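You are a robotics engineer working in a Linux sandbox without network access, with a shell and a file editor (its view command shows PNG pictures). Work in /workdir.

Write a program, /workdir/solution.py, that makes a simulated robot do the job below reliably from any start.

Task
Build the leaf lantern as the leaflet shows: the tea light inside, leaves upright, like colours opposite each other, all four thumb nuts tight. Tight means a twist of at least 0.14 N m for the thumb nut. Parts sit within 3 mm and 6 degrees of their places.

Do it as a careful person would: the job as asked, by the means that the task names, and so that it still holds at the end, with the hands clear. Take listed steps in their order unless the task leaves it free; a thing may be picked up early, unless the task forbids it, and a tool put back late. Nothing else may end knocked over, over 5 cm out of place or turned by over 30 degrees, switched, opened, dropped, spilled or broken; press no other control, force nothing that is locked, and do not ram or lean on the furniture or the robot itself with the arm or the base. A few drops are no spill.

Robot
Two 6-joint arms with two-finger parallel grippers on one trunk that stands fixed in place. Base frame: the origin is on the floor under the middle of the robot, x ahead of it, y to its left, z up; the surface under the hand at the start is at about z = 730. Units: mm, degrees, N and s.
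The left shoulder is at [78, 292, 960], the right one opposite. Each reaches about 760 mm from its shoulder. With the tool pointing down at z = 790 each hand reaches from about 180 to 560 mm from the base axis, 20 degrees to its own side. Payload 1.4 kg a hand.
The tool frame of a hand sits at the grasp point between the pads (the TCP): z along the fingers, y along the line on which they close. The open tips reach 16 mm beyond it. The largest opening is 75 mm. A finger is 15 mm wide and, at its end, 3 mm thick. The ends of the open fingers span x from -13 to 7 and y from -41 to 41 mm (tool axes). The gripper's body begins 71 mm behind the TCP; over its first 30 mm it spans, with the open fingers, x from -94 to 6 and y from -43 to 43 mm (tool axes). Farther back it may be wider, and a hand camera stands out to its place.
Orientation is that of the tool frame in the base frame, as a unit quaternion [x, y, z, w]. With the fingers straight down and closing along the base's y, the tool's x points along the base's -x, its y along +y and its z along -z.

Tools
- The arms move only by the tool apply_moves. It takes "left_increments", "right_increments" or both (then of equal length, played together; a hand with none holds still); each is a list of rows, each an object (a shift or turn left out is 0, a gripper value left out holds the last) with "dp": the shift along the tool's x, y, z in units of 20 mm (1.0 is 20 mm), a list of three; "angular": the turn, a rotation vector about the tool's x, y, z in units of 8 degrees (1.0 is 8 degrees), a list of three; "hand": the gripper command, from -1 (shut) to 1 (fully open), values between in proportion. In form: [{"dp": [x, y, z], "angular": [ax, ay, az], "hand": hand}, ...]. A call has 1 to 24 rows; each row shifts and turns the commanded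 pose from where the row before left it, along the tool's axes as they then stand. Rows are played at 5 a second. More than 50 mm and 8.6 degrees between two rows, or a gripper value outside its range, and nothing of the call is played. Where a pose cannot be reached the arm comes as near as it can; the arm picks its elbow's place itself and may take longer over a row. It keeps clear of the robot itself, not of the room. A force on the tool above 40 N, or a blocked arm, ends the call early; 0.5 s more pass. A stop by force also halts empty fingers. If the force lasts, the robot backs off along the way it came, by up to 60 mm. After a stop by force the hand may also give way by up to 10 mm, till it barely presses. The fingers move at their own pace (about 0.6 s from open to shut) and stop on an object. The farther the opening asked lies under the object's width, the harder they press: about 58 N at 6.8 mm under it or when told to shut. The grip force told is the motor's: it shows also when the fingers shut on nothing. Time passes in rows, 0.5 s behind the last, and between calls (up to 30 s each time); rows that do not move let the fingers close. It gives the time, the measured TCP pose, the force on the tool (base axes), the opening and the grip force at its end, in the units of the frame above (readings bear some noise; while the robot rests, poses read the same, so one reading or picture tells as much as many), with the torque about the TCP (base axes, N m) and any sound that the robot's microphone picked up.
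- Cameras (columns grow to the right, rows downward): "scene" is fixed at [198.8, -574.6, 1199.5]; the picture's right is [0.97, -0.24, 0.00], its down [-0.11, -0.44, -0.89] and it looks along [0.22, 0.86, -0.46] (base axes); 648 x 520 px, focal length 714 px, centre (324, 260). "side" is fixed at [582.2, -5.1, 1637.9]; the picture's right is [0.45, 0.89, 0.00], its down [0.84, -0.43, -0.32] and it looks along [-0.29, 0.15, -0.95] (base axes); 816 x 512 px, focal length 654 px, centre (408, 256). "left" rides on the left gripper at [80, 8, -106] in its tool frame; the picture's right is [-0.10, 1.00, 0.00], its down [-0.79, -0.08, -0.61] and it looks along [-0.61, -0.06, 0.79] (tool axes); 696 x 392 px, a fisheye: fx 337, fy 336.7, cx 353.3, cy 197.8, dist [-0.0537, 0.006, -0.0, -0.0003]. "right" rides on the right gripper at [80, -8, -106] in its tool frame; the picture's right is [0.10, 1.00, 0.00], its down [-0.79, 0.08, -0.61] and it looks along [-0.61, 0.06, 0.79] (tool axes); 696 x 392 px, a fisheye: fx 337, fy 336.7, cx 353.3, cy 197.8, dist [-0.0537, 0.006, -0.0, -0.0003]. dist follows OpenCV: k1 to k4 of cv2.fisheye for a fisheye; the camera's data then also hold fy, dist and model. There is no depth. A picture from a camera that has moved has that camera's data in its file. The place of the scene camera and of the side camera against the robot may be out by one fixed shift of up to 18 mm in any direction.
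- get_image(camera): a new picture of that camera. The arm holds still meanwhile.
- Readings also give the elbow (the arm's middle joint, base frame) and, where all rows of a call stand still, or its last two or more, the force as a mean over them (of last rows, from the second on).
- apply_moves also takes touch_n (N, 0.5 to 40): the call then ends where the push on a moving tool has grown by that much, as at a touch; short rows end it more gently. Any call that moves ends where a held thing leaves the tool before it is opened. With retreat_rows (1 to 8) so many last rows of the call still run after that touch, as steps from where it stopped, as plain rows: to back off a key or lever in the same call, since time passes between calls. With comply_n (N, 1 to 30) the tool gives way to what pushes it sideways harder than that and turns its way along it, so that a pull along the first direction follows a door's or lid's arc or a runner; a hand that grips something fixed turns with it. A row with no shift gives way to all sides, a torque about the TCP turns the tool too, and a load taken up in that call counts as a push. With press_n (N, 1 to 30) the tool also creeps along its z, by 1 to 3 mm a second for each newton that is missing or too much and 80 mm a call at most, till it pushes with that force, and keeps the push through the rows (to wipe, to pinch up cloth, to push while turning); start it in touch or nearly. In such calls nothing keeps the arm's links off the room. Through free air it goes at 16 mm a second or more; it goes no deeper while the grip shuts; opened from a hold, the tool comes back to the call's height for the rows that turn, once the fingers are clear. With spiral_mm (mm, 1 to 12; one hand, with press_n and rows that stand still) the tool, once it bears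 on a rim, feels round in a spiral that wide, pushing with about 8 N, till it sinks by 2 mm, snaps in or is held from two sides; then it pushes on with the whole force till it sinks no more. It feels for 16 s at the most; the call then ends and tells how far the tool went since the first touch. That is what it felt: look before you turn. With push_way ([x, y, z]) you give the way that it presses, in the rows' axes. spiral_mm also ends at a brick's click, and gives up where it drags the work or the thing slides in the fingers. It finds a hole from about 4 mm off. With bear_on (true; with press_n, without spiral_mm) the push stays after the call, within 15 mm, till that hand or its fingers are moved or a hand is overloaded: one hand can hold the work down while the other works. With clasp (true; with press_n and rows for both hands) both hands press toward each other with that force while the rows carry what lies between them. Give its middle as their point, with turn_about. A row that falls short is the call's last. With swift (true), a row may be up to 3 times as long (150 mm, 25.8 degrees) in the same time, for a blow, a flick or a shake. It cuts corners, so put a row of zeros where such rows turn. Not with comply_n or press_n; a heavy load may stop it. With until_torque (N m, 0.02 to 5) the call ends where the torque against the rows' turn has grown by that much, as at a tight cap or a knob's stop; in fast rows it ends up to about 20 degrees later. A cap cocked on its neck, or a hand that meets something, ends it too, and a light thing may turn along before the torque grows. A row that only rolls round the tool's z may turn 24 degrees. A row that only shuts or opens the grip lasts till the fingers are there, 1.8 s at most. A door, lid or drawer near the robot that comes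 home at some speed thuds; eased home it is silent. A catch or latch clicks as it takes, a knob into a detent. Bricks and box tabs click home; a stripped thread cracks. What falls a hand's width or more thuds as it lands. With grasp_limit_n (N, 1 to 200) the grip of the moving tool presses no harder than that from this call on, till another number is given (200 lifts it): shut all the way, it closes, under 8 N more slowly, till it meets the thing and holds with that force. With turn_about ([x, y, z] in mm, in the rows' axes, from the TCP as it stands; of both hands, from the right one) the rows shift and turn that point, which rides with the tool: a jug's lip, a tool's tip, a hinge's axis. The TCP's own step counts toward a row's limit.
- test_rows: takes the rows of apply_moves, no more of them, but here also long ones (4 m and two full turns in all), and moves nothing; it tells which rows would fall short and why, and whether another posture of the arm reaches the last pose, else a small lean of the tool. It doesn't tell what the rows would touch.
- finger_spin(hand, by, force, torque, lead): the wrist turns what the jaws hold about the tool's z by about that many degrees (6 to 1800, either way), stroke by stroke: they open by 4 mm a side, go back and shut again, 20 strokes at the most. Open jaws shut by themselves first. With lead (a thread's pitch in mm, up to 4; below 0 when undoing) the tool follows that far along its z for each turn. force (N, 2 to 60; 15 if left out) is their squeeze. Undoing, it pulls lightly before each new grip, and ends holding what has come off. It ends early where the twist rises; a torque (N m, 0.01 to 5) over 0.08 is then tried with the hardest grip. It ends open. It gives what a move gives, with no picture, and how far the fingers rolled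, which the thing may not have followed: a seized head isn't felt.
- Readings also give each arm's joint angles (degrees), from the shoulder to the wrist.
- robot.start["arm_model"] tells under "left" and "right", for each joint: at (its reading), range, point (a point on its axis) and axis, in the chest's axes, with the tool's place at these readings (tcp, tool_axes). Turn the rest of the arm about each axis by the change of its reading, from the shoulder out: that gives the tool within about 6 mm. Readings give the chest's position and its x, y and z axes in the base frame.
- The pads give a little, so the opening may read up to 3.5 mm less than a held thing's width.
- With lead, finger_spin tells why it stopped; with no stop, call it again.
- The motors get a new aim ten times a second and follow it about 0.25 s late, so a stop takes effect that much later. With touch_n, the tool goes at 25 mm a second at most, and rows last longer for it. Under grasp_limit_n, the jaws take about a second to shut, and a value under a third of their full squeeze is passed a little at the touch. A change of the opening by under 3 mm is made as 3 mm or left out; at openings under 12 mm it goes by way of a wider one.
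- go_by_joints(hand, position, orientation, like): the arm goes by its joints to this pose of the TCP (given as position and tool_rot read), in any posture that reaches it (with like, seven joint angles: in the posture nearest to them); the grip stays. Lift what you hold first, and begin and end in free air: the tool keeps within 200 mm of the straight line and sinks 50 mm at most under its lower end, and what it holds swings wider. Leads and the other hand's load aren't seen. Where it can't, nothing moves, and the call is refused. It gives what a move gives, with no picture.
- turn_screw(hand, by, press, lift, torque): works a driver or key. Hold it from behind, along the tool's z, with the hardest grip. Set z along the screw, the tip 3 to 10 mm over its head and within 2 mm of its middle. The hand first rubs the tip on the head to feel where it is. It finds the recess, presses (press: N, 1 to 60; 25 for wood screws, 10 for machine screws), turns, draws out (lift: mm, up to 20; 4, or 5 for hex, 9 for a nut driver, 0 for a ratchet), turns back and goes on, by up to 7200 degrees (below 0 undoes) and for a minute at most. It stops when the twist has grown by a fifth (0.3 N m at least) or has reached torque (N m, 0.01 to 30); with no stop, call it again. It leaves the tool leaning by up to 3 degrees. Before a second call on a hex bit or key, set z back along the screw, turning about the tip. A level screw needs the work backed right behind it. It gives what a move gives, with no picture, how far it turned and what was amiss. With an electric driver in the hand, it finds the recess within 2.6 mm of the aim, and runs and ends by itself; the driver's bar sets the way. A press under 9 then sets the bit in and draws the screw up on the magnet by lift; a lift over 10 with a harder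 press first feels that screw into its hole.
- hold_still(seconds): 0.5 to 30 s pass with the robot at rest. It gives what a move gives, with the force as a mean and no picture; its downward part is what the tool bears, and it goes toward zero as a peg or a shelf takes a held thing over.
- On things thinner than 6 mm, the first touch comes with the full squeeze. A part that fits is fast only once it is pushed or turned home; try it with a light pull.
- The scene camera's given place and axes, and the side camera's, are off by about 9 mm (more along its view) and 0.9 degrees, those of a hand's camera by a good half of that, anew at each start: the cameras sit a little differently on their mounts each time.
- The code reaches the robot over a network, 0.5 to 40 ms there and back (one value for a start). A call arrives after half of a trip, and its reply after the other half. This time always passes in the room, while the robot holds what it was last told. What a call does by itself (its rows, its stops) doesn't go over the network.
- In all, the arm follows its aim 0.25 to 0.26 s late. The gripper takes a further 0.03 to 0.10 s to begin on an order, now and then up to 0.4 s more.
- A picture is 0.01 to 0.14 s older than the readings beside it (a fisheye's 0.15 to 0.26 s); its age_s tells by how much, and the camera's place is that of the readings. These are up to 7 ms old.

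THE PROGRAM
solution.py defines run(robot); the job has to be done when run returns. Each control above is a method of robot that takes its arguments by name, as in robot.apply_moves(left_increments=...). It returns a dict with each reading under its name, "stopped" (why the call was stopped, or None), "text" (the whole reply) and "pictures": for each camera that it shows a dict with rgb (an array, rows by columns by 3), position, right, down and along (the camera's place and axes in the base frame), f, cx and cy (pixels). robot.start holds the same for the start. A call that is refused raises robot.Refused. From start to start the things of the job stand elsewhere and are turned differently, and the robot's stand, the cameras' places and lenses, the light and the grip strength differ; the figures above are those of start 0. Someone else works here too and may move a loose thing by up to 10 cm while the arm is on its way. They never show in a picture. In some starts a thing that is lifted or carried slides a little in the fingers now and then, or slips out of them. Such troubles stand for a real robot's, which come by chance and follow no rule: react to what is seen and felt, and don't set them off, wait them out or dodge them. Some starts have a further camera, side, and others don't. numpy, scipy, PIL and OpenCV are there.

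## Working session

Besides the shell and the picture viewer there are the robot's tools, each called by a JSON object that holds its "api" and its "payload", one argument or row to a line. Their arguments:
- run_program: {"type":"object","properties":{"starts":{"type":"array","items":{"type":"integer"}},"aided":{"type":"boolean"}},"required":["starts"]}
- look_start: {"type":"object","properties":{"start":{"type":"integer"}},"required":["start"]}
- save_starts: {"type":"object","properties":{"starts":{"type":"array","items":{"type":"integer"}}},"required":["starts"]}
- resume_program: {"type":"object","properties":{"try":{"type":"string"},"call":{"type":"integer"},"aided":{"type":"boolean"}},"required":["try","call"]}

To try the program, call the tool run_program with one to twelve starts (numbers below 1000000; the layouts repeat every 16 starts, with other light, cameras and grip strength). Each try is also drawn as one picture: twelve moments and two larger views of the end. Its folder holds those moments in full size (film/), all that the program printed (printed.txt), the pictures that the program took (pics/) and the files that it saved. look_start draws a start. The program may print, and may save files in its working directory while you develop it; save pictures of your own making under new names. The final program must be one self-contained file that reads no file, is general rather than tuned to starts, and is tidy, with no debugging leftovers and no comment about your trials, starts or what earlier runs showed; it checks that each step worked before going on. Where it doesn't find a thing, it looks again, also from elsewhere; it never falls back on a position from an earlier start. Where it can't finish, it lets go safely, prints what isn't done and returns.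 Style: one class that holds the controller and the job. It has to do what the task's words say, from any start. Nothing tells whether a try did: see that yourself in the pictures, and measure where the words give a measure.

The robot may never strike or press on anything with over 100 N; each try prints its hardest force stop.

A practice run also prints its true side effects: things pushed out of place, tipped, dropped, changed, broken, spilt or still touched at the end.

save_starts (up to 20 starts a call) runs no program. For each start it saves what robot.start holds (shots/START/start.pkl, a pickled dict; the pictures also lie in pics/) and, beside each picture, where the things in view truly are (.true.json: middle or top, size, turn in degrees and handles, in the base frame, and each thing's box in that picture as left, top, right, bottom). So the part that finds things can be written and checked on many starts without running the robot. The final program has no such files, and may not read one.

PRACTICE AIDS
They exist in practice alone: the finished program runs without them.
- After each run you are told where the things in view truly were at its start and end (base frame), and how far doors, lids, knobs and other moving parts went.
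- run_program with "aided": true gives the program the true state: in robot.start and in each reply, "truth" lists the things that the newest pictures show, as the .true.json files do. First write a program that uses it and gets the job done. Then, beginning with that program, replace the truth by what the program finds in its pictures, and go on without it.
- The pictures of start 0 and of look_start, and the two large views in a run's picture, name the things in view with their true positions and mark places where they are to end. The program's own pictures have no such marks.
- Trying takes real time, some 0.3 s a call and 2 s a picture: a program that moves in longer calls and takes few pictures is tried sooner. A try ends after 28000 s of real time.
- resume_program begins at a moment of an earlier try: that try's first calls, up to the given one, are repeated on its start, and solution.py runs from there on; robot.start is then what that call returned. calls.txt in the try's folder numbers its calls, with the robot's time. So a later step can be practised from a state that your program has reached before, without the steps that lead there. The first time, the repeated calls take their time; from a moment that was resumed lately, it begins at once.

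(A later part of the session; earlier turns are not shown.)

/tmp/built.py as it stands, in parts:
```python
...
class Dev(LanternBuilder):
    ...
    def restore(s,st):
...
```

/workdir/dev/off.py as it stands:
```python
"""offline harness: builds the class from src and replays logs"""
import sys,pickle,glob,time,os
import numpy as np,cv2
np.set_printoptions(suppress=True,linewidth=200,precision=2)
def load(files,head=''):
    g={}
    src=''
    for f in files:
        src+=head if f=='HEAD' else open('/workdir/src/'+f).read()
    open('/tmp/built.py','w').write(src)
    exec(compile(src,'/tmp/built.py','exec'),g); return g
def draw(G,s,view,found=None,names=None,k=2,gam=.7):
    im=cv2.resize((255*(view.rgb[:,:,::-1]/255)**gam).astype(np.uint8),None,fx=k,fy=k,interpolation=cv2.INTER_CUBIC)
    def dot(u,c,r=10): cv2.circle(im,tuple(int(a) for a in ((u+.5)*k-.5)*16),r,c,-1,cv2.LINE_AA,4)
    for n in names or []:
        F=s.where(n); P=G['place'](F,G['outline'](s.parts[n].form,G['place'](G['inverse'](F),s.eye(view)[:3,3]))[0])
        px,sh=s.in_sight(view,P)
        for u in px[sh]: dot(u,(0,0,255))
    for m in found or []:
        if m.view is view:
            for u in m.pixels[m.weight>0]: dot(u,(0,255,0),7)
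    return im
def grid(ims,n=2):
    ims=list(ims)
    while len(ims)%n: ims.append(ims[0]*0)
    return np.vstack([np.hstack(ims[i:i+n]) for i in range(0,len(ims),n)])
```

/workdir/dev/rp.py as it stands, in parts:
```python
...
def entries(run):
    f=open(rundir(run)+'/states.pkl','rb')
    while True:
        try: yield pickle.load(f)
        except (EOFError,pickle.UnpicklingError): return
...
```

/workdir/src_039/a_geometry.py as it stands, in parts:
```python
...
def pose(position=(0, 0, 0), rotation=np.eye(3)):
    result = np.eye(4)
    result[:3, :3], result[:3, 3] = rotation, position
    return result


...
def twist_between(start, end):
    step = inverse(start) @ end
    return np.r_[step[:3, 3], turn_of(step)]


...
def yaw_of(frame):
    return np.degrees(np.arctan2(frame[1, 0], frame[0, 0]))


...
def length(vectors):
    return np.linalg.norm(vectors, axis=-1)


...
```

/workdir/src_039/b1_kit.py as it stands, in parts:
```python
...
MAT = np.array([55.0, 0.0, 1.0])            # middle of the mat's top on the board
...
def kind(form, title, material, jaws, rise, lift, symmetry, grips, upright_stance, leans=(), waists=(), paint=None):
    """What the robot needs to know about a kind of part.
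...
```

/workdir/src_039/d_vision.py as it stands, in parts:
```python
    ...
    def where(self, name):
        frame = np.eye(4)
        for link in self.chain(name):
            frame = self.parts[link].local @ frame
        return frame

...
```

```bash
cd /workdir; cat src/c_class.py; cat src/i_nuts.py; cat src/z_run.py
```

```text
# An arm is off by: fixed offsets of its joints, their play and sag at the present posture, the
# place of the robot against the board, and the place of the fingers on the wrist.
ARM_DOUBT = np.array([0.3, 0.5, 0.5, 2.5, 2.0, 3.0, 0.12, 0.04, 0.07, 0.13, 0.13, 0.1,
                      25, 25, 4, 0.5, 0.7, 4, 0.8, 0.8, 0.8, 0.2, 0.2, 0.2])
SAG_DOUBT = np.r_[np.zeros(7), 0.25, 0.25, 0.25, 0.25, np.zeros(13)]  # more of it under the whole lantern
PLAY_RANGE = np.array([0.5, 25, 25, 25, 25, 25])     # joint travel over which the play is forgotten
LOOK_DOUBT = np.array([0.2, 0.2, 0.2, 0.04, 0.04, 0.04])
IN_GRIP = np.array([0.6, 0.3, 0.6, 0.4, 1.5, 0.6])   # how a thing can move between the pads
SEATED = np.array([0.4, 0.4, 0.4, 0.3, 0.3, 0.8])    # how a part can move in its seat
ON_ROD = np.array([0.25, 0.25, 0.4, 0.05, 0.05, 0.01])  # how a nut can move on its rod
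FLAT = np.array([1.0, 1.0, 0.02, 0.01, 0.01, 1.0])   # how a thing that lies flat can move
TIPPED = np.array([1.0, 1.0, 0.3, 0.3, 0.3, 1.0])    # and one that lies across an edge
PROPPED = np.array([1.0, 1.0, 1.0, 1.5, 1.5, 1.5])   # and one that leans on something
FULL_SQUEEZE, PINCH = 200, 26               # in N
NUT_SQUEEZE = 50                            # under this, the fingers slip on a nut before its thread is harmed
TIGHT = 0.27                                # twist for the nuts in N m, with a margin for the friction in the joints
FREE_TURNS = 5.5                            # turns that a nut surely runs before it meets the roof
RELAYING = 35                               # what it costs, in a plan, that a fallen part cannot be stood up at once
TRIES = 8

# Poses of the left hand, as position, heading and tilt in the robot's frame; the right one mirrors them.
REST = ((290, 420, 970), 0, 0)
VANTAGES = (((400, 280, 940), 0, 5), ((420, 100, 940), 0, 10), ((350, 30, 940), 5, 8), ((310, 150, 950), -10, 12),
            ((260, 150, 950), -90, -10), ((440, 180, 940), -75, 10), ((420, 360, 950), -80, 0),
            ((270, 330, 950), -90, -10), ((250, 20, 945), -80, 0), ((340, 110, 930), -35, 20),
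            ((300, 150, 950), 70, 0), ((300, 330, 950), 0, -5))


def mirrored(hand, position, yaw, tilt):
    return pointing(np.multiply(position, [1, SIDE[hand], 1]), SIDE[hand] * yaw, tilt)


def lying(parent, local, slack, rest=None):
    """How a part lies: on what, in which pose, how freely, and about which pose it stays if it does."""
    return {"parent": parent, "local": local, "slack": slack, "rest": rest}


def swayed(frame, *leans):
    """The frame, leaning by these angles to either side."""
    return [nudged(frame, [0, 0, 0, side * lean, 0, 0]) for lean in leans for side in (-1, 1)]


def seated(seat):
    return lying(seat.parent, seat.frame, ON_ROD) if seat.sweep else lying(seat.parent, seat.frame, SEATED, seat.frame)


class LanternBuilder:
    """The controller of both arms, and the job."""

    class Trouble(Exception):
        """A step did not work."""

    def __init__(self, robot):
        self.robot, self.reply = robot, robot.start
        self.parts, self.arms, self.missing = {}, {}, {}
        self.site, self.red, self.handled = pose(MAT), set(), None
        self.twists, self.turned, self.barred = {name: [] for name in NUTS}, dict.fromkeys(NUTS, 0.0), []
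        for hand in HANDS:
            reading = self.reading(hand)
            self.arms[hand] = SimpleNamespace(
                aim=reading, angles=joints_of(hand, reading)[0], opening=None, offsets=np.zeros(6), play=np.zeros(6),
                stand=np.eye(4), tool=np.eye(4), spread=np.diag(ARM_DOUBT ** 2), mount=None, load=None, held_width=0.0, release=0.0,
                watching=False, laden=False)
            self.add(hand, None, reading)
        self.note(robot.start)

    # ------------------------------------------------------------------------ where the hands truly are

    def reading(self, hand):
        return pose(self.reply[hand + "_position"], Rotation.from_quat(self.reply[hand + "_tool_rot"]).as_matrix())

    def width(self, hand):
        return self.reply[hand + "_grip_width"]

    def true_pose(self, hand, reading, change=np.zeros(24)):
        """Where the tool is, over the board, when it reads like this."""
        arm = self.arms[hand]
        angles = joints_of(hand, reading)[0]
        bent = inverse(tool_of(hand, angles)) @ tool_of(hand, angles + arm.offsets + arm.play + change[:6] + change[6:12])
        return nudged(np.eye(4), change[12:18]) @ arm.stand @ reading @ bent @ nudged(arm.tool, change[18:])

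    def reading_for(self, hand, goal, rounds=3):
        reading = inverse(self.arms[hand].stand) @ goal
        for _ in range(rounds):
            reading = reading @ inverse(self.true_pose(hand, reading)) @ goal
        return reading

    def sensitivity(self, hand):
        reading = self.reading(hand)
        here = self.true_pose(hand, reading)
        return np.array([twist_between(here, self.true_pose(hand, reading, 0.01 * change)) for change in np.eye(24)]).T / 0.01

    def expected(self, hand):
        effect = self.sensitivity(hand)
        return self.true_pose(hand, self.reading(hand)), effect @ self.arms[hand].spread @ effect.T + np.diag(LOOK_DOUBT ** 2)

    def learn(self, hand, mean, spread):
        """Kalman update of the arm's errors with the pose that a look has given the hand."""
        arm, seen = self.arms[hand], self.parts[hand]
        gain = arm.spread @ self.sensitivity(hand).T @ np.linalg.inv(spread)
        change = gain @ twist_between(mean, seen.local)
        arm.spread = arm.spread - gain @ (spread - seen.spread) @ gain.T
        arm.offsets, arm.play = arm.offsets + change[:6], arm.play + change[6:12]
        arm.stand, arm.tool = nudged(np.eye(4), change[12:18]) @ arm.stand, nudged(arm.tool, change[18:])

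    def note(self, reply):
        """Takes in the readings of a reply."""
        self.reply = reply
        for hand, arm in self.arms.items():
            angles = joints_of(hand, self.reading(hand))[0]
            kept, laden = np.ones(24), arm.load == "base"
            kept[6:12] = np.exp(-np.maximum(np.abs(angles - arm.angles) - 0.05, 0) / PLAY_RANGE) * (laden == arm.laden)
            arm.angles, arm.play, arm.laden = angles, arm.play * kept[6:12], laden
            arm.spread = arm.spread * np.outer(kept, kept) + np.diag((1 - kept ** 2) * (ARM_DOUBT + laden * SAG_DOUBT) ** 2)
            self.parts[hand].local = self.true_pose(hand, self.reading(hand))
            if arm.opening is None or abs(arm.opening - self.width(hand)) > 0.4:
                arm.opening = self.width(hand)
                self.parts[hand].form = gripper_shape(arm.opening)

    # ------------------------------------------------------------------------ moving

    def run_rows(self, hand, aims, opening=None, rest=1, pace=35.0, swing=8.0, **options):
        """Leads the commanded pose through these poses."""
        arm = self.arms[hand]
        steps, last = [], arm.aim
        for aim in aims:
            twist = twist_between(last, aim)
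            count = int(max(length(twist[:3]) / pace, length(twist[3:]) / swing)) + 1
            steps += [between(last, aim, (k + 1) / count) for k in range(count)]
            last = aim
        steps += [last] * rest
        while steps:
            batch, steps = steps[:24], steps[24:]
            twists = [twist_between(a, b) for a, b in zip([arm.aim] + batch, batch)]
            rows = [{"dp": (twist[:3] / 20).round(6).tolist(), "angular": (twist[3:] / 8).round(6).tolist()} for twist in twists]
            if opening is not None:
                rows[0]["hand"] = float(np.clip(opening / 37.5 - 1, -1, 1))
            self.note(self.robot.apply_moves(**{hand + "_increments": rows}, **options))
            fell_short = any("out of reach" in key for key in self.reply)
            arm.aim = self.reading(hand) if fell_short or self.reply["stopped"] else batch[-1]
            self.check_load(hand)
            if fell_short and aims or self.reply["stopped"]:
                self.bar(hand, self.true_pose(hand, last), f"did not get there: {self.reply['stopped'] or 'out of reach'}")

    def bar(self, hand, goal, reason):
        """Gives up on a pose; later plans keep away from it."""
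        self.barred.append((hand, goal))
        raise self.Trouble(f"the {hand} hand {reason}")

    def check_load(self, hand):
        name = self.arms[hand].load
        if name and (self.width(hand) < self.arms[hand].held_width - 1.4 or "left the tool" in (self.reply["stopped"] or "")):
            self.arms[hand].load = None
            self.lose(name, "slipped out of the fingers")

    def go(self, hand, goal, **options):
        self.run_rows(hand, [self.reading_for(hand, goal)], **options)

    def set_opening(self, hand, opening, **options):
        self.run_rows(hand, [], opening, **options)

    def correct(self, hand, goal, gain=1.0, **options):
        """A short move from where the hand truly is, which keeps the lead of the command over the tool."""
        here = self.where(hand)
        if length((goal - here)[:2, 3]) > 65:
            self.bar(hand, goal, "is far from its work")
        step = inverse(self.reading_for(hand, here)) @ self.reading_for(hand, between(here, goal, gain))
        self.run_rows(hand, [self.arms[hand].aim @ step], **options)

    # ------------------------------------------------------------------------ keeping clear

    def skyline(self, margin, without=(), floor=TABLE, extra=()):
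        """Height of what stands around, grown sideways by the margin, as a function of points."""
        bodies = [np.c_[rectangle(*BOARD), np.zeros(4)], np.c_[rectangle(95, 95, *MAT[:2]), np.ones(4)], *extra]
        for name, part in self.parts.items():
            if not set(self.chain(name)) & {*HANDS, *without}:
                bodies += [place(self.where(name), body.points) for body in part.form.solids]
        heights, corner = np.full((901, 1301), TABLE, np.float32), np.array([500, 650])
        for points in sorted(bodies, key=lambda points: points[:, 2].max()):
            hull = cv2.convexHull((16 * (points[:, :2] + corner)[:, ::-1]).astype(np.int32))
            cv2.fillConvexPoly(heights, hull, points[:, 2].max(), shift=4)
        heights = np.maximum(cv2.dilate(heights, cv2.getStructuringElement(cv2.MORPH_ELLIPSE, (2 * margin + 1,) * 2)), floor)

        def height(points):
            cells = np.clip((points[..., :2] + corner + 0.5).astype(int), 0, [900, 1300])
            return heights[cells[..., 0], cells[..., 1]]
        return height

    def bulk(self, hand, opening):
        """Points all over the hand and its load, in the tool frame."""
        loads = [place(inverse(self.where(hand)) @ self.where(name), part.kind.skin)
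                 for name, part in self.parts.items() if hand in list(self.chain(name))[1:]]
        return np.vstack([gripper_skin(round(opening)), *loads])

    @staticmethod
    def headroom(bulk, goals, skyline):
        return min((points[:, 2] - skyline(points)).min() for points in (place(goal, bulk) for goal in goals))

    def reach(self, hand, goals):
        """About how many mm the hardest of these poses lies within the arm's reach."""
        return min(joints_of(hand, self.reading_for(hand, goal, 1))[1] for goal in goals)

    def clear_height(self, hand, goal, opening, *without):
        """How far above this pose the hand is well clear of everything, or else at the end of its reach."""
        skyline = self.skyline(10, without, floor=28)
        bulk = with_motor(self.bulk(hand, opening), joints_of(hand, self.reading_for(hand, goal, 1))[0][5])
        for height in range(0, 160, 5):
            raised = shifted(goal, height * Z)
            if self.headroom(bulk, [raised], skyline) > 10 or self.reach(hand, [shifted(raised, 5 * Z)]) < 3:
                break
        return height

    def gaps(self, hand, goals, others, openings=(75, 75)):
        """Distances between the arms, with this hand at each of the goals and the other one at each of the others."""
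        mine = np.array([self.balls(hand, goal, openings[0]) for goal in goals])[:, None, :, None]
        theirs = np.array([self.balls(OTHER[hand], goal, openings[1]) for goal in others])[:, None]
        return np.array([(length(balls[..., :3] - theirs[..., :3]) - balls[..., 3] - theirs[..., 3]).min((1, 2)) for balls in mine])

    def balls(self, hand, goal, opening):
        balls = arm_balls(hand, self.reading_for(hand, goal, 1), opening)
        balls[:, :3] = place(self.arms[hand].stand, balls[:, :3])
        return np.vstack([balls, np.r_[place(goal, 25 * Z), 85]]) if self.arms[hand].load else balls

    def park(self, hand):
        rest = mirrored(hand, *REST)
        if length(twist_between(rest, self.arms[hand].aim)) > 20:
            self.travel(hand, self.true_pose(hand, rest), clearance=12, yielding=True)

    def crowded(self, hand, goals, opening, clearance):
        return self.gaps(hand, goals, [self.where(OTHER[hand])], (opening, self.width(OTHER[hand]))).min() < clearance

    def make_room(self, hand, goals, opening=75):
        if self.crowded(hand, goals, opening, 28):
            self.park(OTHER[hand])

    def travel(self, hand, goal, opening=None, clearance=28, yielding=False):
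        """Takes the hand from one pose in free air to another, on an arc over whatever is in between.

        If the other hand would be passed with less than that clearance, it gives way first, unless this one is doing so."""
        if length(twist_between(goal, self.where(hand))) < 12 and (opening is None or abs(opening - self.width(hand)) < 2):
            return
        aim, self.arms[hand].watching = self.reading_for(hand, goal), False
        start, end = joints_of(hand, self.arms[hand].aim)[0], joints_of(hand, aim)[0]
        span = self.width(hand) if opening is None else opening
        bulk, tight, wide = self.bulk(hand, span), self.skyline(1), self.skyline(10, floor=28)
        best = (np.inf, None)
        for rise, angles in arcs(hand, start, end):
            if rise >= best[0]:
                break
            rolls, path = angles[:, 5], [tool_of(hand, step) for step in angles]
            poses = [self.true_pose(hand, step) for step in path]
            points = np.array([place(step, with_motor(bulk, roll)) for step, roll in zip(poses, rolls)])
            cost = rise + 2 * np.clip(12 - (points[..., 2] - wide(points)).min(1), 0, 25).sum()
            if cost < best[0] and (points[..., 2] > tight(points)).all() and not any(meets_robot(step, span) for step in path[2:]):
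                crowded = self.crowded(hand, poses[3::2], span, clearance)
                best = min(best, (cost + 60 * crowded, path, crowded), key=lambda option: option[0])
        if best[1] is None:
            self.bar(hand, goal, "finds no free way")
        if best[2] and not yielding:
            self.park(OTHER[hand])
        aims, last = [], self.arms[hand].aim
        for step, following in zip(best[1], best[1][1:]):
            twist = twist_between(last, following)
            if length(twist[:3]) > 30 or length(twist[3:]) > 7.5:
                aims.append(step)
                last = step
        self.run_rows(hand, aims + [aim], opening)
        if length(twist_between(aim, self.reading(hand))[:3]) > 7:
            self.arms[hand].aim = self.reading(hand)
            if self.reply[hand + "_force"][2] > 9:
                self.bar(hand, goal, "has come down on something")

    # ------------------------------------------------------------------------ turning the nuts

    def rod_axis(self, name, height=None):
        """A frame on the rod that bears the nut, square with the base, at the nut's foot or at that height."""
        x, y, z = self.parts[name].local[:3, 3]
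        return self.where("base") @ pose([50 * np.sign(x), 50 * np.sign(y), height or max(z, NUT_DOWN + 1.5)])

    def on_nut(self, plan, yaw):
        """Pose of the hand on the nut. In the course of a stroke it draws the lantern back by as much as that has crept."""
        return shifted(self.rod_axis(plan.name), (plan.first - yaw) * plan.pull) @ upright([0, 0, 0], yaw) @ plan.grip

    def round_rod(self, plan, first, last, step):
        """Aims that take the hand round the nut from the first yaw to the last."""
        yaws = np.linspace(first, last, int(abs(last - first) / step) + 2)
        return [self.reading_for(plan.hand, self.on_nut(plan, yaw)) for yaw in yaws]

    def stroke(self, plan, first, last, press=2):
        """Turns the gripped nut, with the command press mm too low. Returns the twist beyond what is read while it runs free."""
        part, twists = self.parts[plan.name], self.twists[plan.name]
        aims = [shifted(aim, -press * Z) for aim in self.round_rod(plan, first, last, 12)]
        self.run_rows(plan.hand, aims, rest=2, swing=12.4, swift=True)
        self.turned[plan.name] += (first - last) / 360
        height = max(part.local[2, 3] - PITCH * (first - last) / 360, NUT_DOWN)
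        part.local = pose([*50 * np.sign(part.local[:2, 3]), height], part.local[:3, :3])
        twists.append(self.reply[plan.hand + "_torque"][2])
        return twists[-1] - np.median(twists)

    def take_nut(self, plan, look=True):
        """Closes the fingers on a nut that is on its rod."""
        if look:
            if not self.watch(plan.hand, plan.name, (10, 6, 3, 2)) and self.turned[plan.name] < 2:
                self.lose(plan.name, "is not on its rod")
            if length(twist_between(self.on_nut(plan, plan.first), self.where(plan.hand))[:3]) > 6:
                self.steer(plan.hand, shifted(self.on_nut(plan, plan.first), 22 * Z), 2)
                self.correct(plan.hand, self.on_nut(plan, plan.first), pace=12)
                self.watch(plan.hand, plan.name)
        plan.pull = np.clip(plan.anchor - self.rod_axis(plan.name)[:3, 3], -4, 4) * [1, 1, 0] / (plan.first - plan.last)
        self.steer(plan.hand, self.on_nut(plan, plan.first), 1.4)
        self.set_opening(plan.hand, 0, grasp_limit_n=FULL_SQUEEZE if plan.pin is None else NUT_SQUEEZE)
        if abs(self.width(plan.hand) - self.parts[plan.name].kind.width) > 3:
            self.bar(plan.hand, self.on_nut(plan, plan.first), "has missed the thumb nut")

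    def leave_nut(self, plan, yaw):
        """Takes the push and the twist off the nut, and opens the fingers."""
        self.go(plan.hand, self.on_nut(plan, yaw + 2), rest=0)
        self.set_opening(plan.hand, self.arms[plan.hand].release)

    def start_nut(self, hand, name, seat):
        """Gives the nut that has just been set on its rod a first turn, and leaves it there."""
        part, yaw = self.parts[name], yaw_of(seat.frame)
        plan = SimpleNamespace(name=name, hand=hand, grip=inverse(part.local), first=yaw, pull=0)
        vars(part).update(seated(seat))
        self.twists[name], self.turned[name], self.arms[hand].load = [], 0.0, None
        self.stroke(plan, yaw, yaw - seat.sweep, 3)
        self.leave_nut(plan, yaw - seat.sweep)
        if not self.watch(hand, name):
            self.lose(name, "has not stayed on its rod")
        self.back_off(hand)

    def pin_down(self, hand, pin):
        """Presses the closed fingertips on the roof, so that the lantern does not turn with a nut."""
        spot, self.arms[hand].release = inverse(self.where("base")) @ pin, 0
        self.watch(hand, "roof", (8, 4, 2))
        self.steer(hand, self.where("base") @ spot, 2.5)
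        self.run_rows(hand, [shifted(self.arms[hand].aim, -9 * Z)], pace=4)
        for _ in range(3):
            if self.reply[hand + "_force"][2] < 9:
                self.run_rows(hand, [shifted(self.arms[hand].aim, -3 * Z)])

    def come_to_nut(self, name, pinned):
        """Brings one hand over the nut, and the other one onto the roof or out of the way. Returns the plan for the strokes."""
        plan = self.plan_strokes(name, pinned)
        hand, helper = plan.hand, OTHER[plan.hand]
        self.arms[hand].release, self.arms[helper].watching = 34, False
        above = shifted(self.on_nut(plan, plan.first), 25 * Z)
        self.make_room(hand, [self.on_nut(plan, yaw) for yaw in np.linspace(plan.first, plan.last, 5)], 34)
        self.travel(hand, above, 34)
        if plan.pin is not None:
            self.travel(helper, shifted(plan.pin, 20 * Z), 0, clearance=4)
            self.travel(hand, above, 34, clearance=4)
            self.pin_down(helper, plan.pin)
        return plan

    def swing_back(self, plan, yaw):
        self.run_rows(plan.hand, self.round_rod(plan, yaw, plan.first, 14), swing=15, swift=True)

    def run_down(self, name):
        """Runs a nut down its rod in long strokes, until it is near the roof."""
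        if self.turned[name] > FREE_TURNS - 0.1:
            return
        plan = self.come_to_nut(name, False)
        while True:
            self.take_nut(plan)
            last = max(plan.last, plan.first - 360 * (FREE_TURNS - self.turned[name]))
            if self.stroke(plan, plan.first, last) > 0.15:
                self.turned[name] = FREE_TURNS
            self.leave_nut(plan, last)
            if self.turned[name] > FREE_TURNS - 0.1:
                return self.back_off(plan.hand)
            self.swing_back(plan, last)

    def tighten(self, name):
        """Turns a nut on in small steps, feeling the twist after each, until it is tight."""
        plan = self.come_to_nut(name, True)
        press, felt = 11 if plan.pin is None else 2, [0.0]
        for count in range(int(4 * 360 / (plan.first - plan.last))):
            self.take_nut(plan, count % 2 == 0 or plan.pin is None)
            yaw, tight = plan.first, False
            while yaw > plan.last and not tight:
                step = min(9 if felt[-1] < 0.2 else 3, yaw - plan.last)
                felt.append(self.stroke(plan, yaw, yaw - step, press))
                yaw, tight = yaw - step, felt[-1] > 1.3 * TIGHT or min(felt[-2:]) > TIGHT or min(felt[-5:]) > 0.8 * TIGHT
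            self.leave_nut(plan, yaw)
            if tight:
                for hand in HANDS:
                    self.back_off(hand)
                self.watch(plan.hand, name)
                return
            self.swing_back(plan, yaw)
        raise self.Trouble("the thumb nut does not come tight")


def run(robot):
    LanternBuilder(robot).work()
```

```bash
cd /workdir/dev; cat > q10.py <<'E'
from rp import *
for R in sorted(glob.glob('/workdir/runs/03[678]_*')):
    run=os.path.basename(R)
    if not os.path.exists(R+'/states.pkl'): continue
    seen=False
    for d in entries(run):
        if seen:
            s=Dev.__new__(Dev); s.restore(d['state']); b=s.where('base')
            print(run,int(run.split('start')[1])%16,(b[:3,3]-MAT).round(1),round(yaw_of(b),1)); break
        if d['tag']=='study' and len(d['views'])>6: seen=True
E
timeout 500 python3 q10.py
```

```text
036_start300 12 [ 0.1 -0.   0. ] 0.0
036_start301 13 [ 0.1 -0.   0. ] -0.0
036_start302 14 [ 0.1 -0.   0. ] -0.0
036_start303 15 [ 0.1 -0.   0. ] -0.0
036_start305 1 [ 0.1 -0.1  0. ] -0.0
036_start307 3 [ 0.1 -0.   0. ] -0.0
036_start309 5 [ 0.1 -0.   0. ] -0.0
036_start310 6 [ 0. -0.  0.] -0.0
036_start312 8 [ 0.1 -0.   0. ] -0.0
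036_start313 9 [0.1 0.  0. ] -0.0
036_start314 10 [ 0.1 -0.   0. ] -0.1
036_start315 11 [ 0.1 -0.   0. ] -0.0
037_start320 0 [0.1 0.  0. ] -0.0
037_start321 1 [ 0.1 -0.   0. ] -0.0
037_start323 3 [ 0.1 -0.   0. ] -0.0
037_start324 4 [ 0.1 -0.   0. ] -0.0
037_start325 5 [ 0.1 -0.   0. ] -0.1
037_start326 6 [ 0.1 -0.   0. ] -0.0
037_start327 7 [0.1 0.  0. ] -0.0
037_start329 9 [ 0.1 -0.   0. ] -0.0
037_start330 10 [ 0.1 -0.   0. ] -0.1
037_start331 11 [ 0.1 -0.   0. ] 0.0
037_start334 14 [ 0. -0.  0.] 0.0
037_start339 3 [ 0.1 -0.   0. ] 0.0
038_start400 0 [0.1 0.  0. ] -0.0
038_start401 1 [ 0.1 -0.   0. ] -0.0
038_start403 3 [ 0.1 -0.   0. ] -0.0
038_start404 4 [ 0.1 -0.   0. ] -0.0
038_start405 5 [ 0.1 -0.   0. ] -0.0
038_start406 6 [0.1 0.  0. ] -0.0
038_start408 8 [ 0.1 -0.   0. ] -0.0
038_start409 9 [ 0.1 -0.   0. ] -0.0
038_start410 10 [ 0.1 -0.   0. ] -0.0
038_start411 11 [ 0.1 -0.   0. ] -0.0
038_start412 12 [ 0.1 -0.   0. ] -0.0
038_start414 14 [ 0. -0.  0.] -0.0
```

```bash
cd /workdir/dev; cat > q10.py <<'E'
from rp import *
for R in sorted(glob.glob('/workdir/runs/03[7]_*')):
    run=os.path.basename(R)
    if not os.path.exists(R+'/states.pkl'): continue
    rows=[]
    for d in entries(run):
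        if d['tag']!='study': continue
        s=Dev.__new__(Dev); s.restore(d['state'])
        if 'base' not in s.parts or s.parts['base'].kind.title!='lantern': continue
        b=s.where('base'); e=twist_between(pose(MAT),b)
        if length(e[:2])<9:
            t='%s%.1f,%.1f,%.1f/%.1f,%.1f,%.1f'%('H' if s.parts['base'].parent else '_',*e)
            if not rows or rows[-1]!=t: rows.append(t)
    print(run,int(run.split('start')[1])%16,' '.join(rows[:24]) if len(rows)<60 else 'on mat all the time '+' '.join(rows[-14:]),flush=True)
E
timeout 560 python3 q10.py
```

```text
037_start320 0 H0.9,-0.6,8.9/-0.1,0.2,0.2 H0.1,-0.9,4.6/-0.2,-0.3,-0.1 _1.7,-2.1,0.0/0.0,0.0,-0.2 _0.8,-0.8,-0.1/-0.0,0.2,0.1 _0.6,-0.1,0.0/-0.0,0.2,-0.0 _1.0,-0.6,0.0/0.1,0.2,0.1 _1.3,-0.8,0.1/0.1,0.2,-0.1 _1.3,-0.8,0.1/0.1,0.2,0.0 _1.3,-0.9,0.1/0.1,0.2,0.0 _1.3,-0.8,0.1/0.1,0.2,0.0 _1.3,-0.7,0.1/0.1,0.1,0.0 _1.2,-0.7,-0.0/0.1,-0.0,-0.1 _0.5,-0.1,0.5/0.3,0.2,-0.1 _0.5,0.2,0.6/0.4,0.2,-0.1 _0.5,0.4,0.7/0.5,0.2,-0.1 _0.4,0.3,0.7/0.5,0.2,-0.1 _0.4,0.4,0.5/0.4,0.2,-0.2
037_start321 1 H0.8,-1.0,9.0/-0.0,-0.1,-0.4 H-0.1,-0.2,3.8/-0.1,0.0,0.0 H-0.6,0.4,4.2/0.1,0.2,0.4 _0.4,0.6,0.0/0.0,0.0,0.2 _-0.1,0.1,0.2/0.1,0.2,0.3 _0.1,0.0,-0.0/0.0,0.2,0.3 _0.2,0.7,0.1/-0.1,0.1,0.7 _0.2,0.8,0.1/-0.1,0.1,0.7 _0.3,1.0,0.1/-0.1,0.1,1.0 _0.1,1.6,0.1/-0.0,0.1,0.3 _0.0,1.1,0.1/-0.0,0.1,0.5 _0.0,0.7,0.1/0.0,0.1,0.7 _0.3,1.3,0.1/0.1,0.0,0.3 _0.6,1.3,0.3/0.0,0.1,0.4 _1.2,1.3,0.3/-0.0,0.0,0.4 _1.2,1.6,0.5/0.0,-0.0,0.5 _1.4,1.8,0.6/-0.1,-0.1,0.5 _1.5,1.9,0.6/-0.1,-0.1,0.5 _0.8,1.6,0.6/-0.0,0.0,0.5 _0.2,0.2,0.2/0.0,0.1,0.3 _0.1,0.1,0.1/0.0,0.1,0.3 _0.2,0.0,-0.1/0.1,0.2,0.3
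037_start323 3 H2.2,-1.1,7.9/-0.2,-0.4,0.2 H0.0,0.2,5.2/-0.0,-0.1,0.2 _-1.8,-1.1,0.0/0.0,0.0,0.2 _-1.4,-1.2,0.2/0.0,0.2,0.2 _-1.3,-1.8,0.0/-0.0,0.2,0.1 _-1.7,-1.5,-0.2/-0.0,0.4,-0.0 _-1.7,-1.2,-0.2/-0.0,0.4,-0.0 _-1.5,-1.2,-0.3/0.0,0.4,-0.1 H-7.1,2.7,3.1/0.7,1.5,0.2 H-1.9,1.3,6.0/0.1,0.2,0.2 H0.0,0.1,4.2/0.1,-0.0,0.1 _0.7,-0.5,0.0/0.0,0.0,0.1 _0.5,-0.0,-0.0/0.1,0.3,0.1 _0.8,0.2,0.0/0.0,0.2,0.1 _1.0,0.4,0.2/-0.1,0.2,0.0 _1.0,1.2,0.3/-0.0,0.1,0.5 _1.1,0.9,0.6/-0.0,0.2,0.5 _0.9,0.9,0.8/-0.0,0.2,0.6 _0.2,0.4,0.7/0.1,0.2,0.2 _0.7,-0.2,0.6/0.2,0.2,0.3 _0.9,0.2,0.6/0.2,0.2,0.0 _0.7,0.7,0.7/0.1,0.1,0.3 _0.7,0.8,0.8/0.1,0.1,0.5 _0.8,1.2,0.9/0.1,0.1,0.5
037_start324 4 
037_start325 5 H3.4,-1.5,11.9/-0.2,-0.4,-0.6 H0.0,-0.1,3.5/-0.1,0.3,0.1 H-0.1,0.0,3.0/0.0,-0.0,0.1 H0.5,0.6,4.4/0.2,-0.1,0.1 _0.8,0.3,0.0/0.0,0.0,0.1 _1.2,-0.0,0.2/-0.1,0.2,0.1 _1.4,-0.5,0.0/-0.0,0.0,-0.0 _2.0,0.5,0.1/-0.0,0.1,-0.1 _2.3,0.9,-0.0/-0.1,-0.0,0.1 _1.3,2.2,0.5/-0.0,0.1,0.2 _1.4,2.0,0.8/0.1,0.1,0.2 _1.5,1.6,0.6/0.1,0.1,0.1 _0.8,1.0,0.6/0.2,0.1,-0.2 _0.9,0.0,0.6/0.2,0.1,-0.0 _0.4,0.4,0.6/0.2,0.1,-0.2 _0.8,0.3,0.6/0.2,0.1,-0.3 _0.6,1.6,0.8/0.1,0.1,0.2 _0.4,2.2,0.6/0.2,0.3,1.0 _1.0,3.7,0.1/0.1,0.5,1.9 _0.4,2.3,0.1/0.1,0.2,0.3 _0.4,2.2,0.1/0.1,0.2,0.1 _-1.4,1.9,0.1/0.2,0.2,0.4 _-1.5,1.7,-0.5/0.7,0.5,0.2 _0.6,3.0,0.2/0.1,0.2,0.3
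037_start326 6 on mat all the time _-1.6,2.4,0.2/0.0,0.0,-6.4 _-1.4,2.2,0.2/0.0,0.0,-6.3 _-1.4,2.3,0.2/0.0,0.0,-6.3 H-5.0,-1.8,3.2/-0.6,0.6,-6.4 H-2.3,-4.1,7.9/-0.7,0.4,-0.2 H-1.0,-0.3,4.5/-0.1,0.3,-0.1 _-0.5,-0.7,0.0/0.0,0.0,-0.1 _-0.1,-0.5,-0.0/0.1,0.1,-0.0 _0.0,-0.8,0.1/-0.0,0.1,-0.2 _0.3,-0.9,0.0/-0.1,0.1,-0.2 _0.3,-1.0,0.0/-0.1,0.1,-0.2 _0.2,-0.8,0.1/-0.0,0.1,-0.2 _0.2,-0.7,0.1/0.0,0.1,-0.2 _-0.1,-0.6,0.1/0.1,0.2,-0.2
037_start327 7 H0.2,0.7,8.3/0.1,-0.2,0.1 H-0.4,-0.4,5.5/-0.3,0.0,0.0 _2.0,-1.7,0.0/0.0,0.0,0.1 _1.0,-1.1,-0.2/-0.1,0.1,0.0 _0.4,0.0,0.1/0.1,0.3,0.1 _0.7,-0.5,0.1/0.1,0.2,0.2 _0.4,-0.5,0.1/0.1,0.2,0.1 _0.8,-0.5,0.1/0.1,0.3,-0.0 _0.9,-0.5,0.1/0.0,0.3,0.0 _0.8,-0.4,0.1/0.0,0.2,0.1 _0.3,-0.9,0.1/0.0,0.2,0.1 _0.1,-0.7,0.1/0.0,0.2,0.0 _-0.0,0.2,0.2/-0.0,0.2,0.2 _0.3,-0.6,0.2/0.0,0.1,0.0 _0.5,-0.4,0.1/0.1,0.2,0.3 _0.1,-0.3,0.1/0.1,0.1,0.4 _0.1,-0.4,0.2/-0.0,0.0,0.3 _0.1,-0.3,0.2/-0.1,0.0,0.3 _0.4,-0.3,0.2/0.0,0.2,0.3 _0.3,0.1,0.2/0.3,0.2,0.1 _0.2,0.3,0.2/0.3,0.2,0.1 _0.2,0.2,0.3/0.3,0.2,0.1 _0.3,0.2,0.2/0.2,0.3,0.1 _0.3,0.2,0.2/0.2,0.3,0.2
037_start329 9 H-0.8,-1.1,7.8/-0.2,-0.1,0.4 H0.7,-1.3,5.4/-0.2,-0.0,-0.1 H-0.5,-0.1,4.4/0.1,0.0,-0.2 _-0.2,-0.5,0.0/0.0,0.0,-0.1 _-0.2,0.4,-0.1/-0.0,0.2,0.0 _0.0,1.1,0.0/0.0,0.2,-0.0 _-0.0,1.8,0.2/-0.1,0.1,0.1 _-0.0,1.8,0.3/-0.1,0.2,0.6 _-0.3,1.6,0.3/-0.0,0.1,0.4 _-1.1,2.2,0.3/0.0,0.1,0.4 _-0.9,2.2,0.3/0.0,0.1,0.5 _0.1,0.5,0.1/0.1,0.2,0.0 _0.1,0.3,0.1/0.1,0.3,0.0 _0.1,0.3,0.2/0.1,0.3,0.0 _0.0,0.3,0.2/0.1,0.3,0.0 _-0.0,0.3,0.1/0.1,0.3,0.1 _-0.0,0.3,0.1/0.1,0.3,0.0
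037_start330 10 H0.3,-0.7,8.5/-0.3,0.1,0.0 H0.4,-0.1,4.4/-0.0,-0.0,0.0 _1.8,-1.2,0.0/0.0,0.0,-0.0 _1.4,-0.2,-0.1/-0.1,0.2,0.1 _1.4,0.7,0.2/0.1,0.2,0.1 _0.5,1.6,0.4/-0.1,0.0,0.1 _-0.2,2.2,0.4/-0.1,-0.0,0.1 _-0.6,2.5,0.4/-0.2,-0.1,0.0 _0.1,2.2,0.4/-0.2,-0.1,0.4 _-0.0,2.3,0.4/-0.2,-0.1,0.4 _-0.3,2.2,0.4/-0.1,-0.1,0.3 _1.3,0.6,0.4/-0.1,-0.1,0.1 _1.4,1.1,0.5/-0.1,-0.1,0.0 _1.2,0.8,0.5/-0.1,-0.1,0.3 _1.3,1.9,0.4/-0.1,-0.0,-0.1 _1.2,2.4,0.3/-0.0,-0.0,-0.1 _1.5,2.2,0.3/0.0,-0.1,-0.1 _1.5,2.2,0.3/-0.0,-0.1,-0.1 _1.8,0.1,-0.1/0.0,0.1,0.2 _1.7,0.0,-0.2/0.0,0.1,0.1 _1.9,0.2,-0.2/-0.0,0.1,0.2 H-4.7,1.4,3.3/0.6,1.3,0.1
037_start331 11 H0.9,0.7,9.7/0.1,-0.3,-0.4 H-1.3,-0.6,3.4/-0.2,0.7,-0.2 _-0.9,0.5,0.0/0.0,0.0,-0.0 _-1.3,-0.3,0.1/0.1,0.1,-0.2 _-1.0,-1.0,-0.0/0.0,0.1,-0.0 _-0.7,0.5,0.2/-0.1,0.2,0.2 _-0.7,0.7,0.3/-0.0,0.2,0.4 _-1.0,1.3,0.6/0.0,0.2,0.6 _-1.3,1.4,0.7/0.1,0.2,0.5 _-1.5,1.5,0.7/0.2,0.2,0.4 _-0.9,-0.7,0.1/0.2,0.2,0.2 _-0.9,-0.9,0.0/0.1,0.2,0.2 _-1.0,-1.1,0.1/0.2,0.2,0.2 _-1.0,-1.0,0.2/0.1,0.2,0.1 _-1.1,-0.9,0.2/0.1,0.2,0.1 _-1.1,-0.9,0.1/0.1,0.2,0.2
037_start334 14 H0.1,0.9,8.9/-0.1,0.1,0.1 H-0.3,-0.5,3.4/-0.3,0.0,0.3 _-1.2,0.1,0.0/0.0,0.0,0.5 _-0.8,-0.5,-0.0/0.0,0.2,0.5 _-0.7,-0.8,-0.1/-0.0,0.2,0.4 _-0.6,1.0,0.0/-0.1,0.4,1.0 _-1.4,1.9,0.3/-0.1,0.4,1.2 _-1.2,2.2,0.4/-0.1,0.2,0.9 _-0.9,2.2,0.6/0.0,0.2,0.7 _-0.7,2.0,0.4/0.0,0.3,0.7 _-0.8,0.5,0.3/0.1,0.2,0.5 _-1.4,0.3,0.4/0.1,0.2,0.6 _-1.0,0.6,0.4/0.0,0.2,0.5 _-0.7,-0.1,0.4/0.1,0.2,0.3 _-0.6,0.8,0.3/0.0,0.0,0.5 _-0.5,0.9,0.3/0.1,-0.1,0.4 _-0.5,0.9,0.3/0.1,-0.2,0.4 _-0.4,1.2,0.4/0.1,-0.2,0.5 _-0.4,1.0,0.3/0.1,-0.2,0.4 _-0.5,0.7,0.3/-0.0,-0.1,0.3 _-0.7,-0.5,0.1/0.0,0.2,0.4 _-0.7,-0.6,0.0/0.0,0.2,0.4 _-0.6,-0.6,0.0/0.1,0.3,0.4 _-0.6,-0.7,0.0/0.1,0.2,0.4
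037_start339 3 
```

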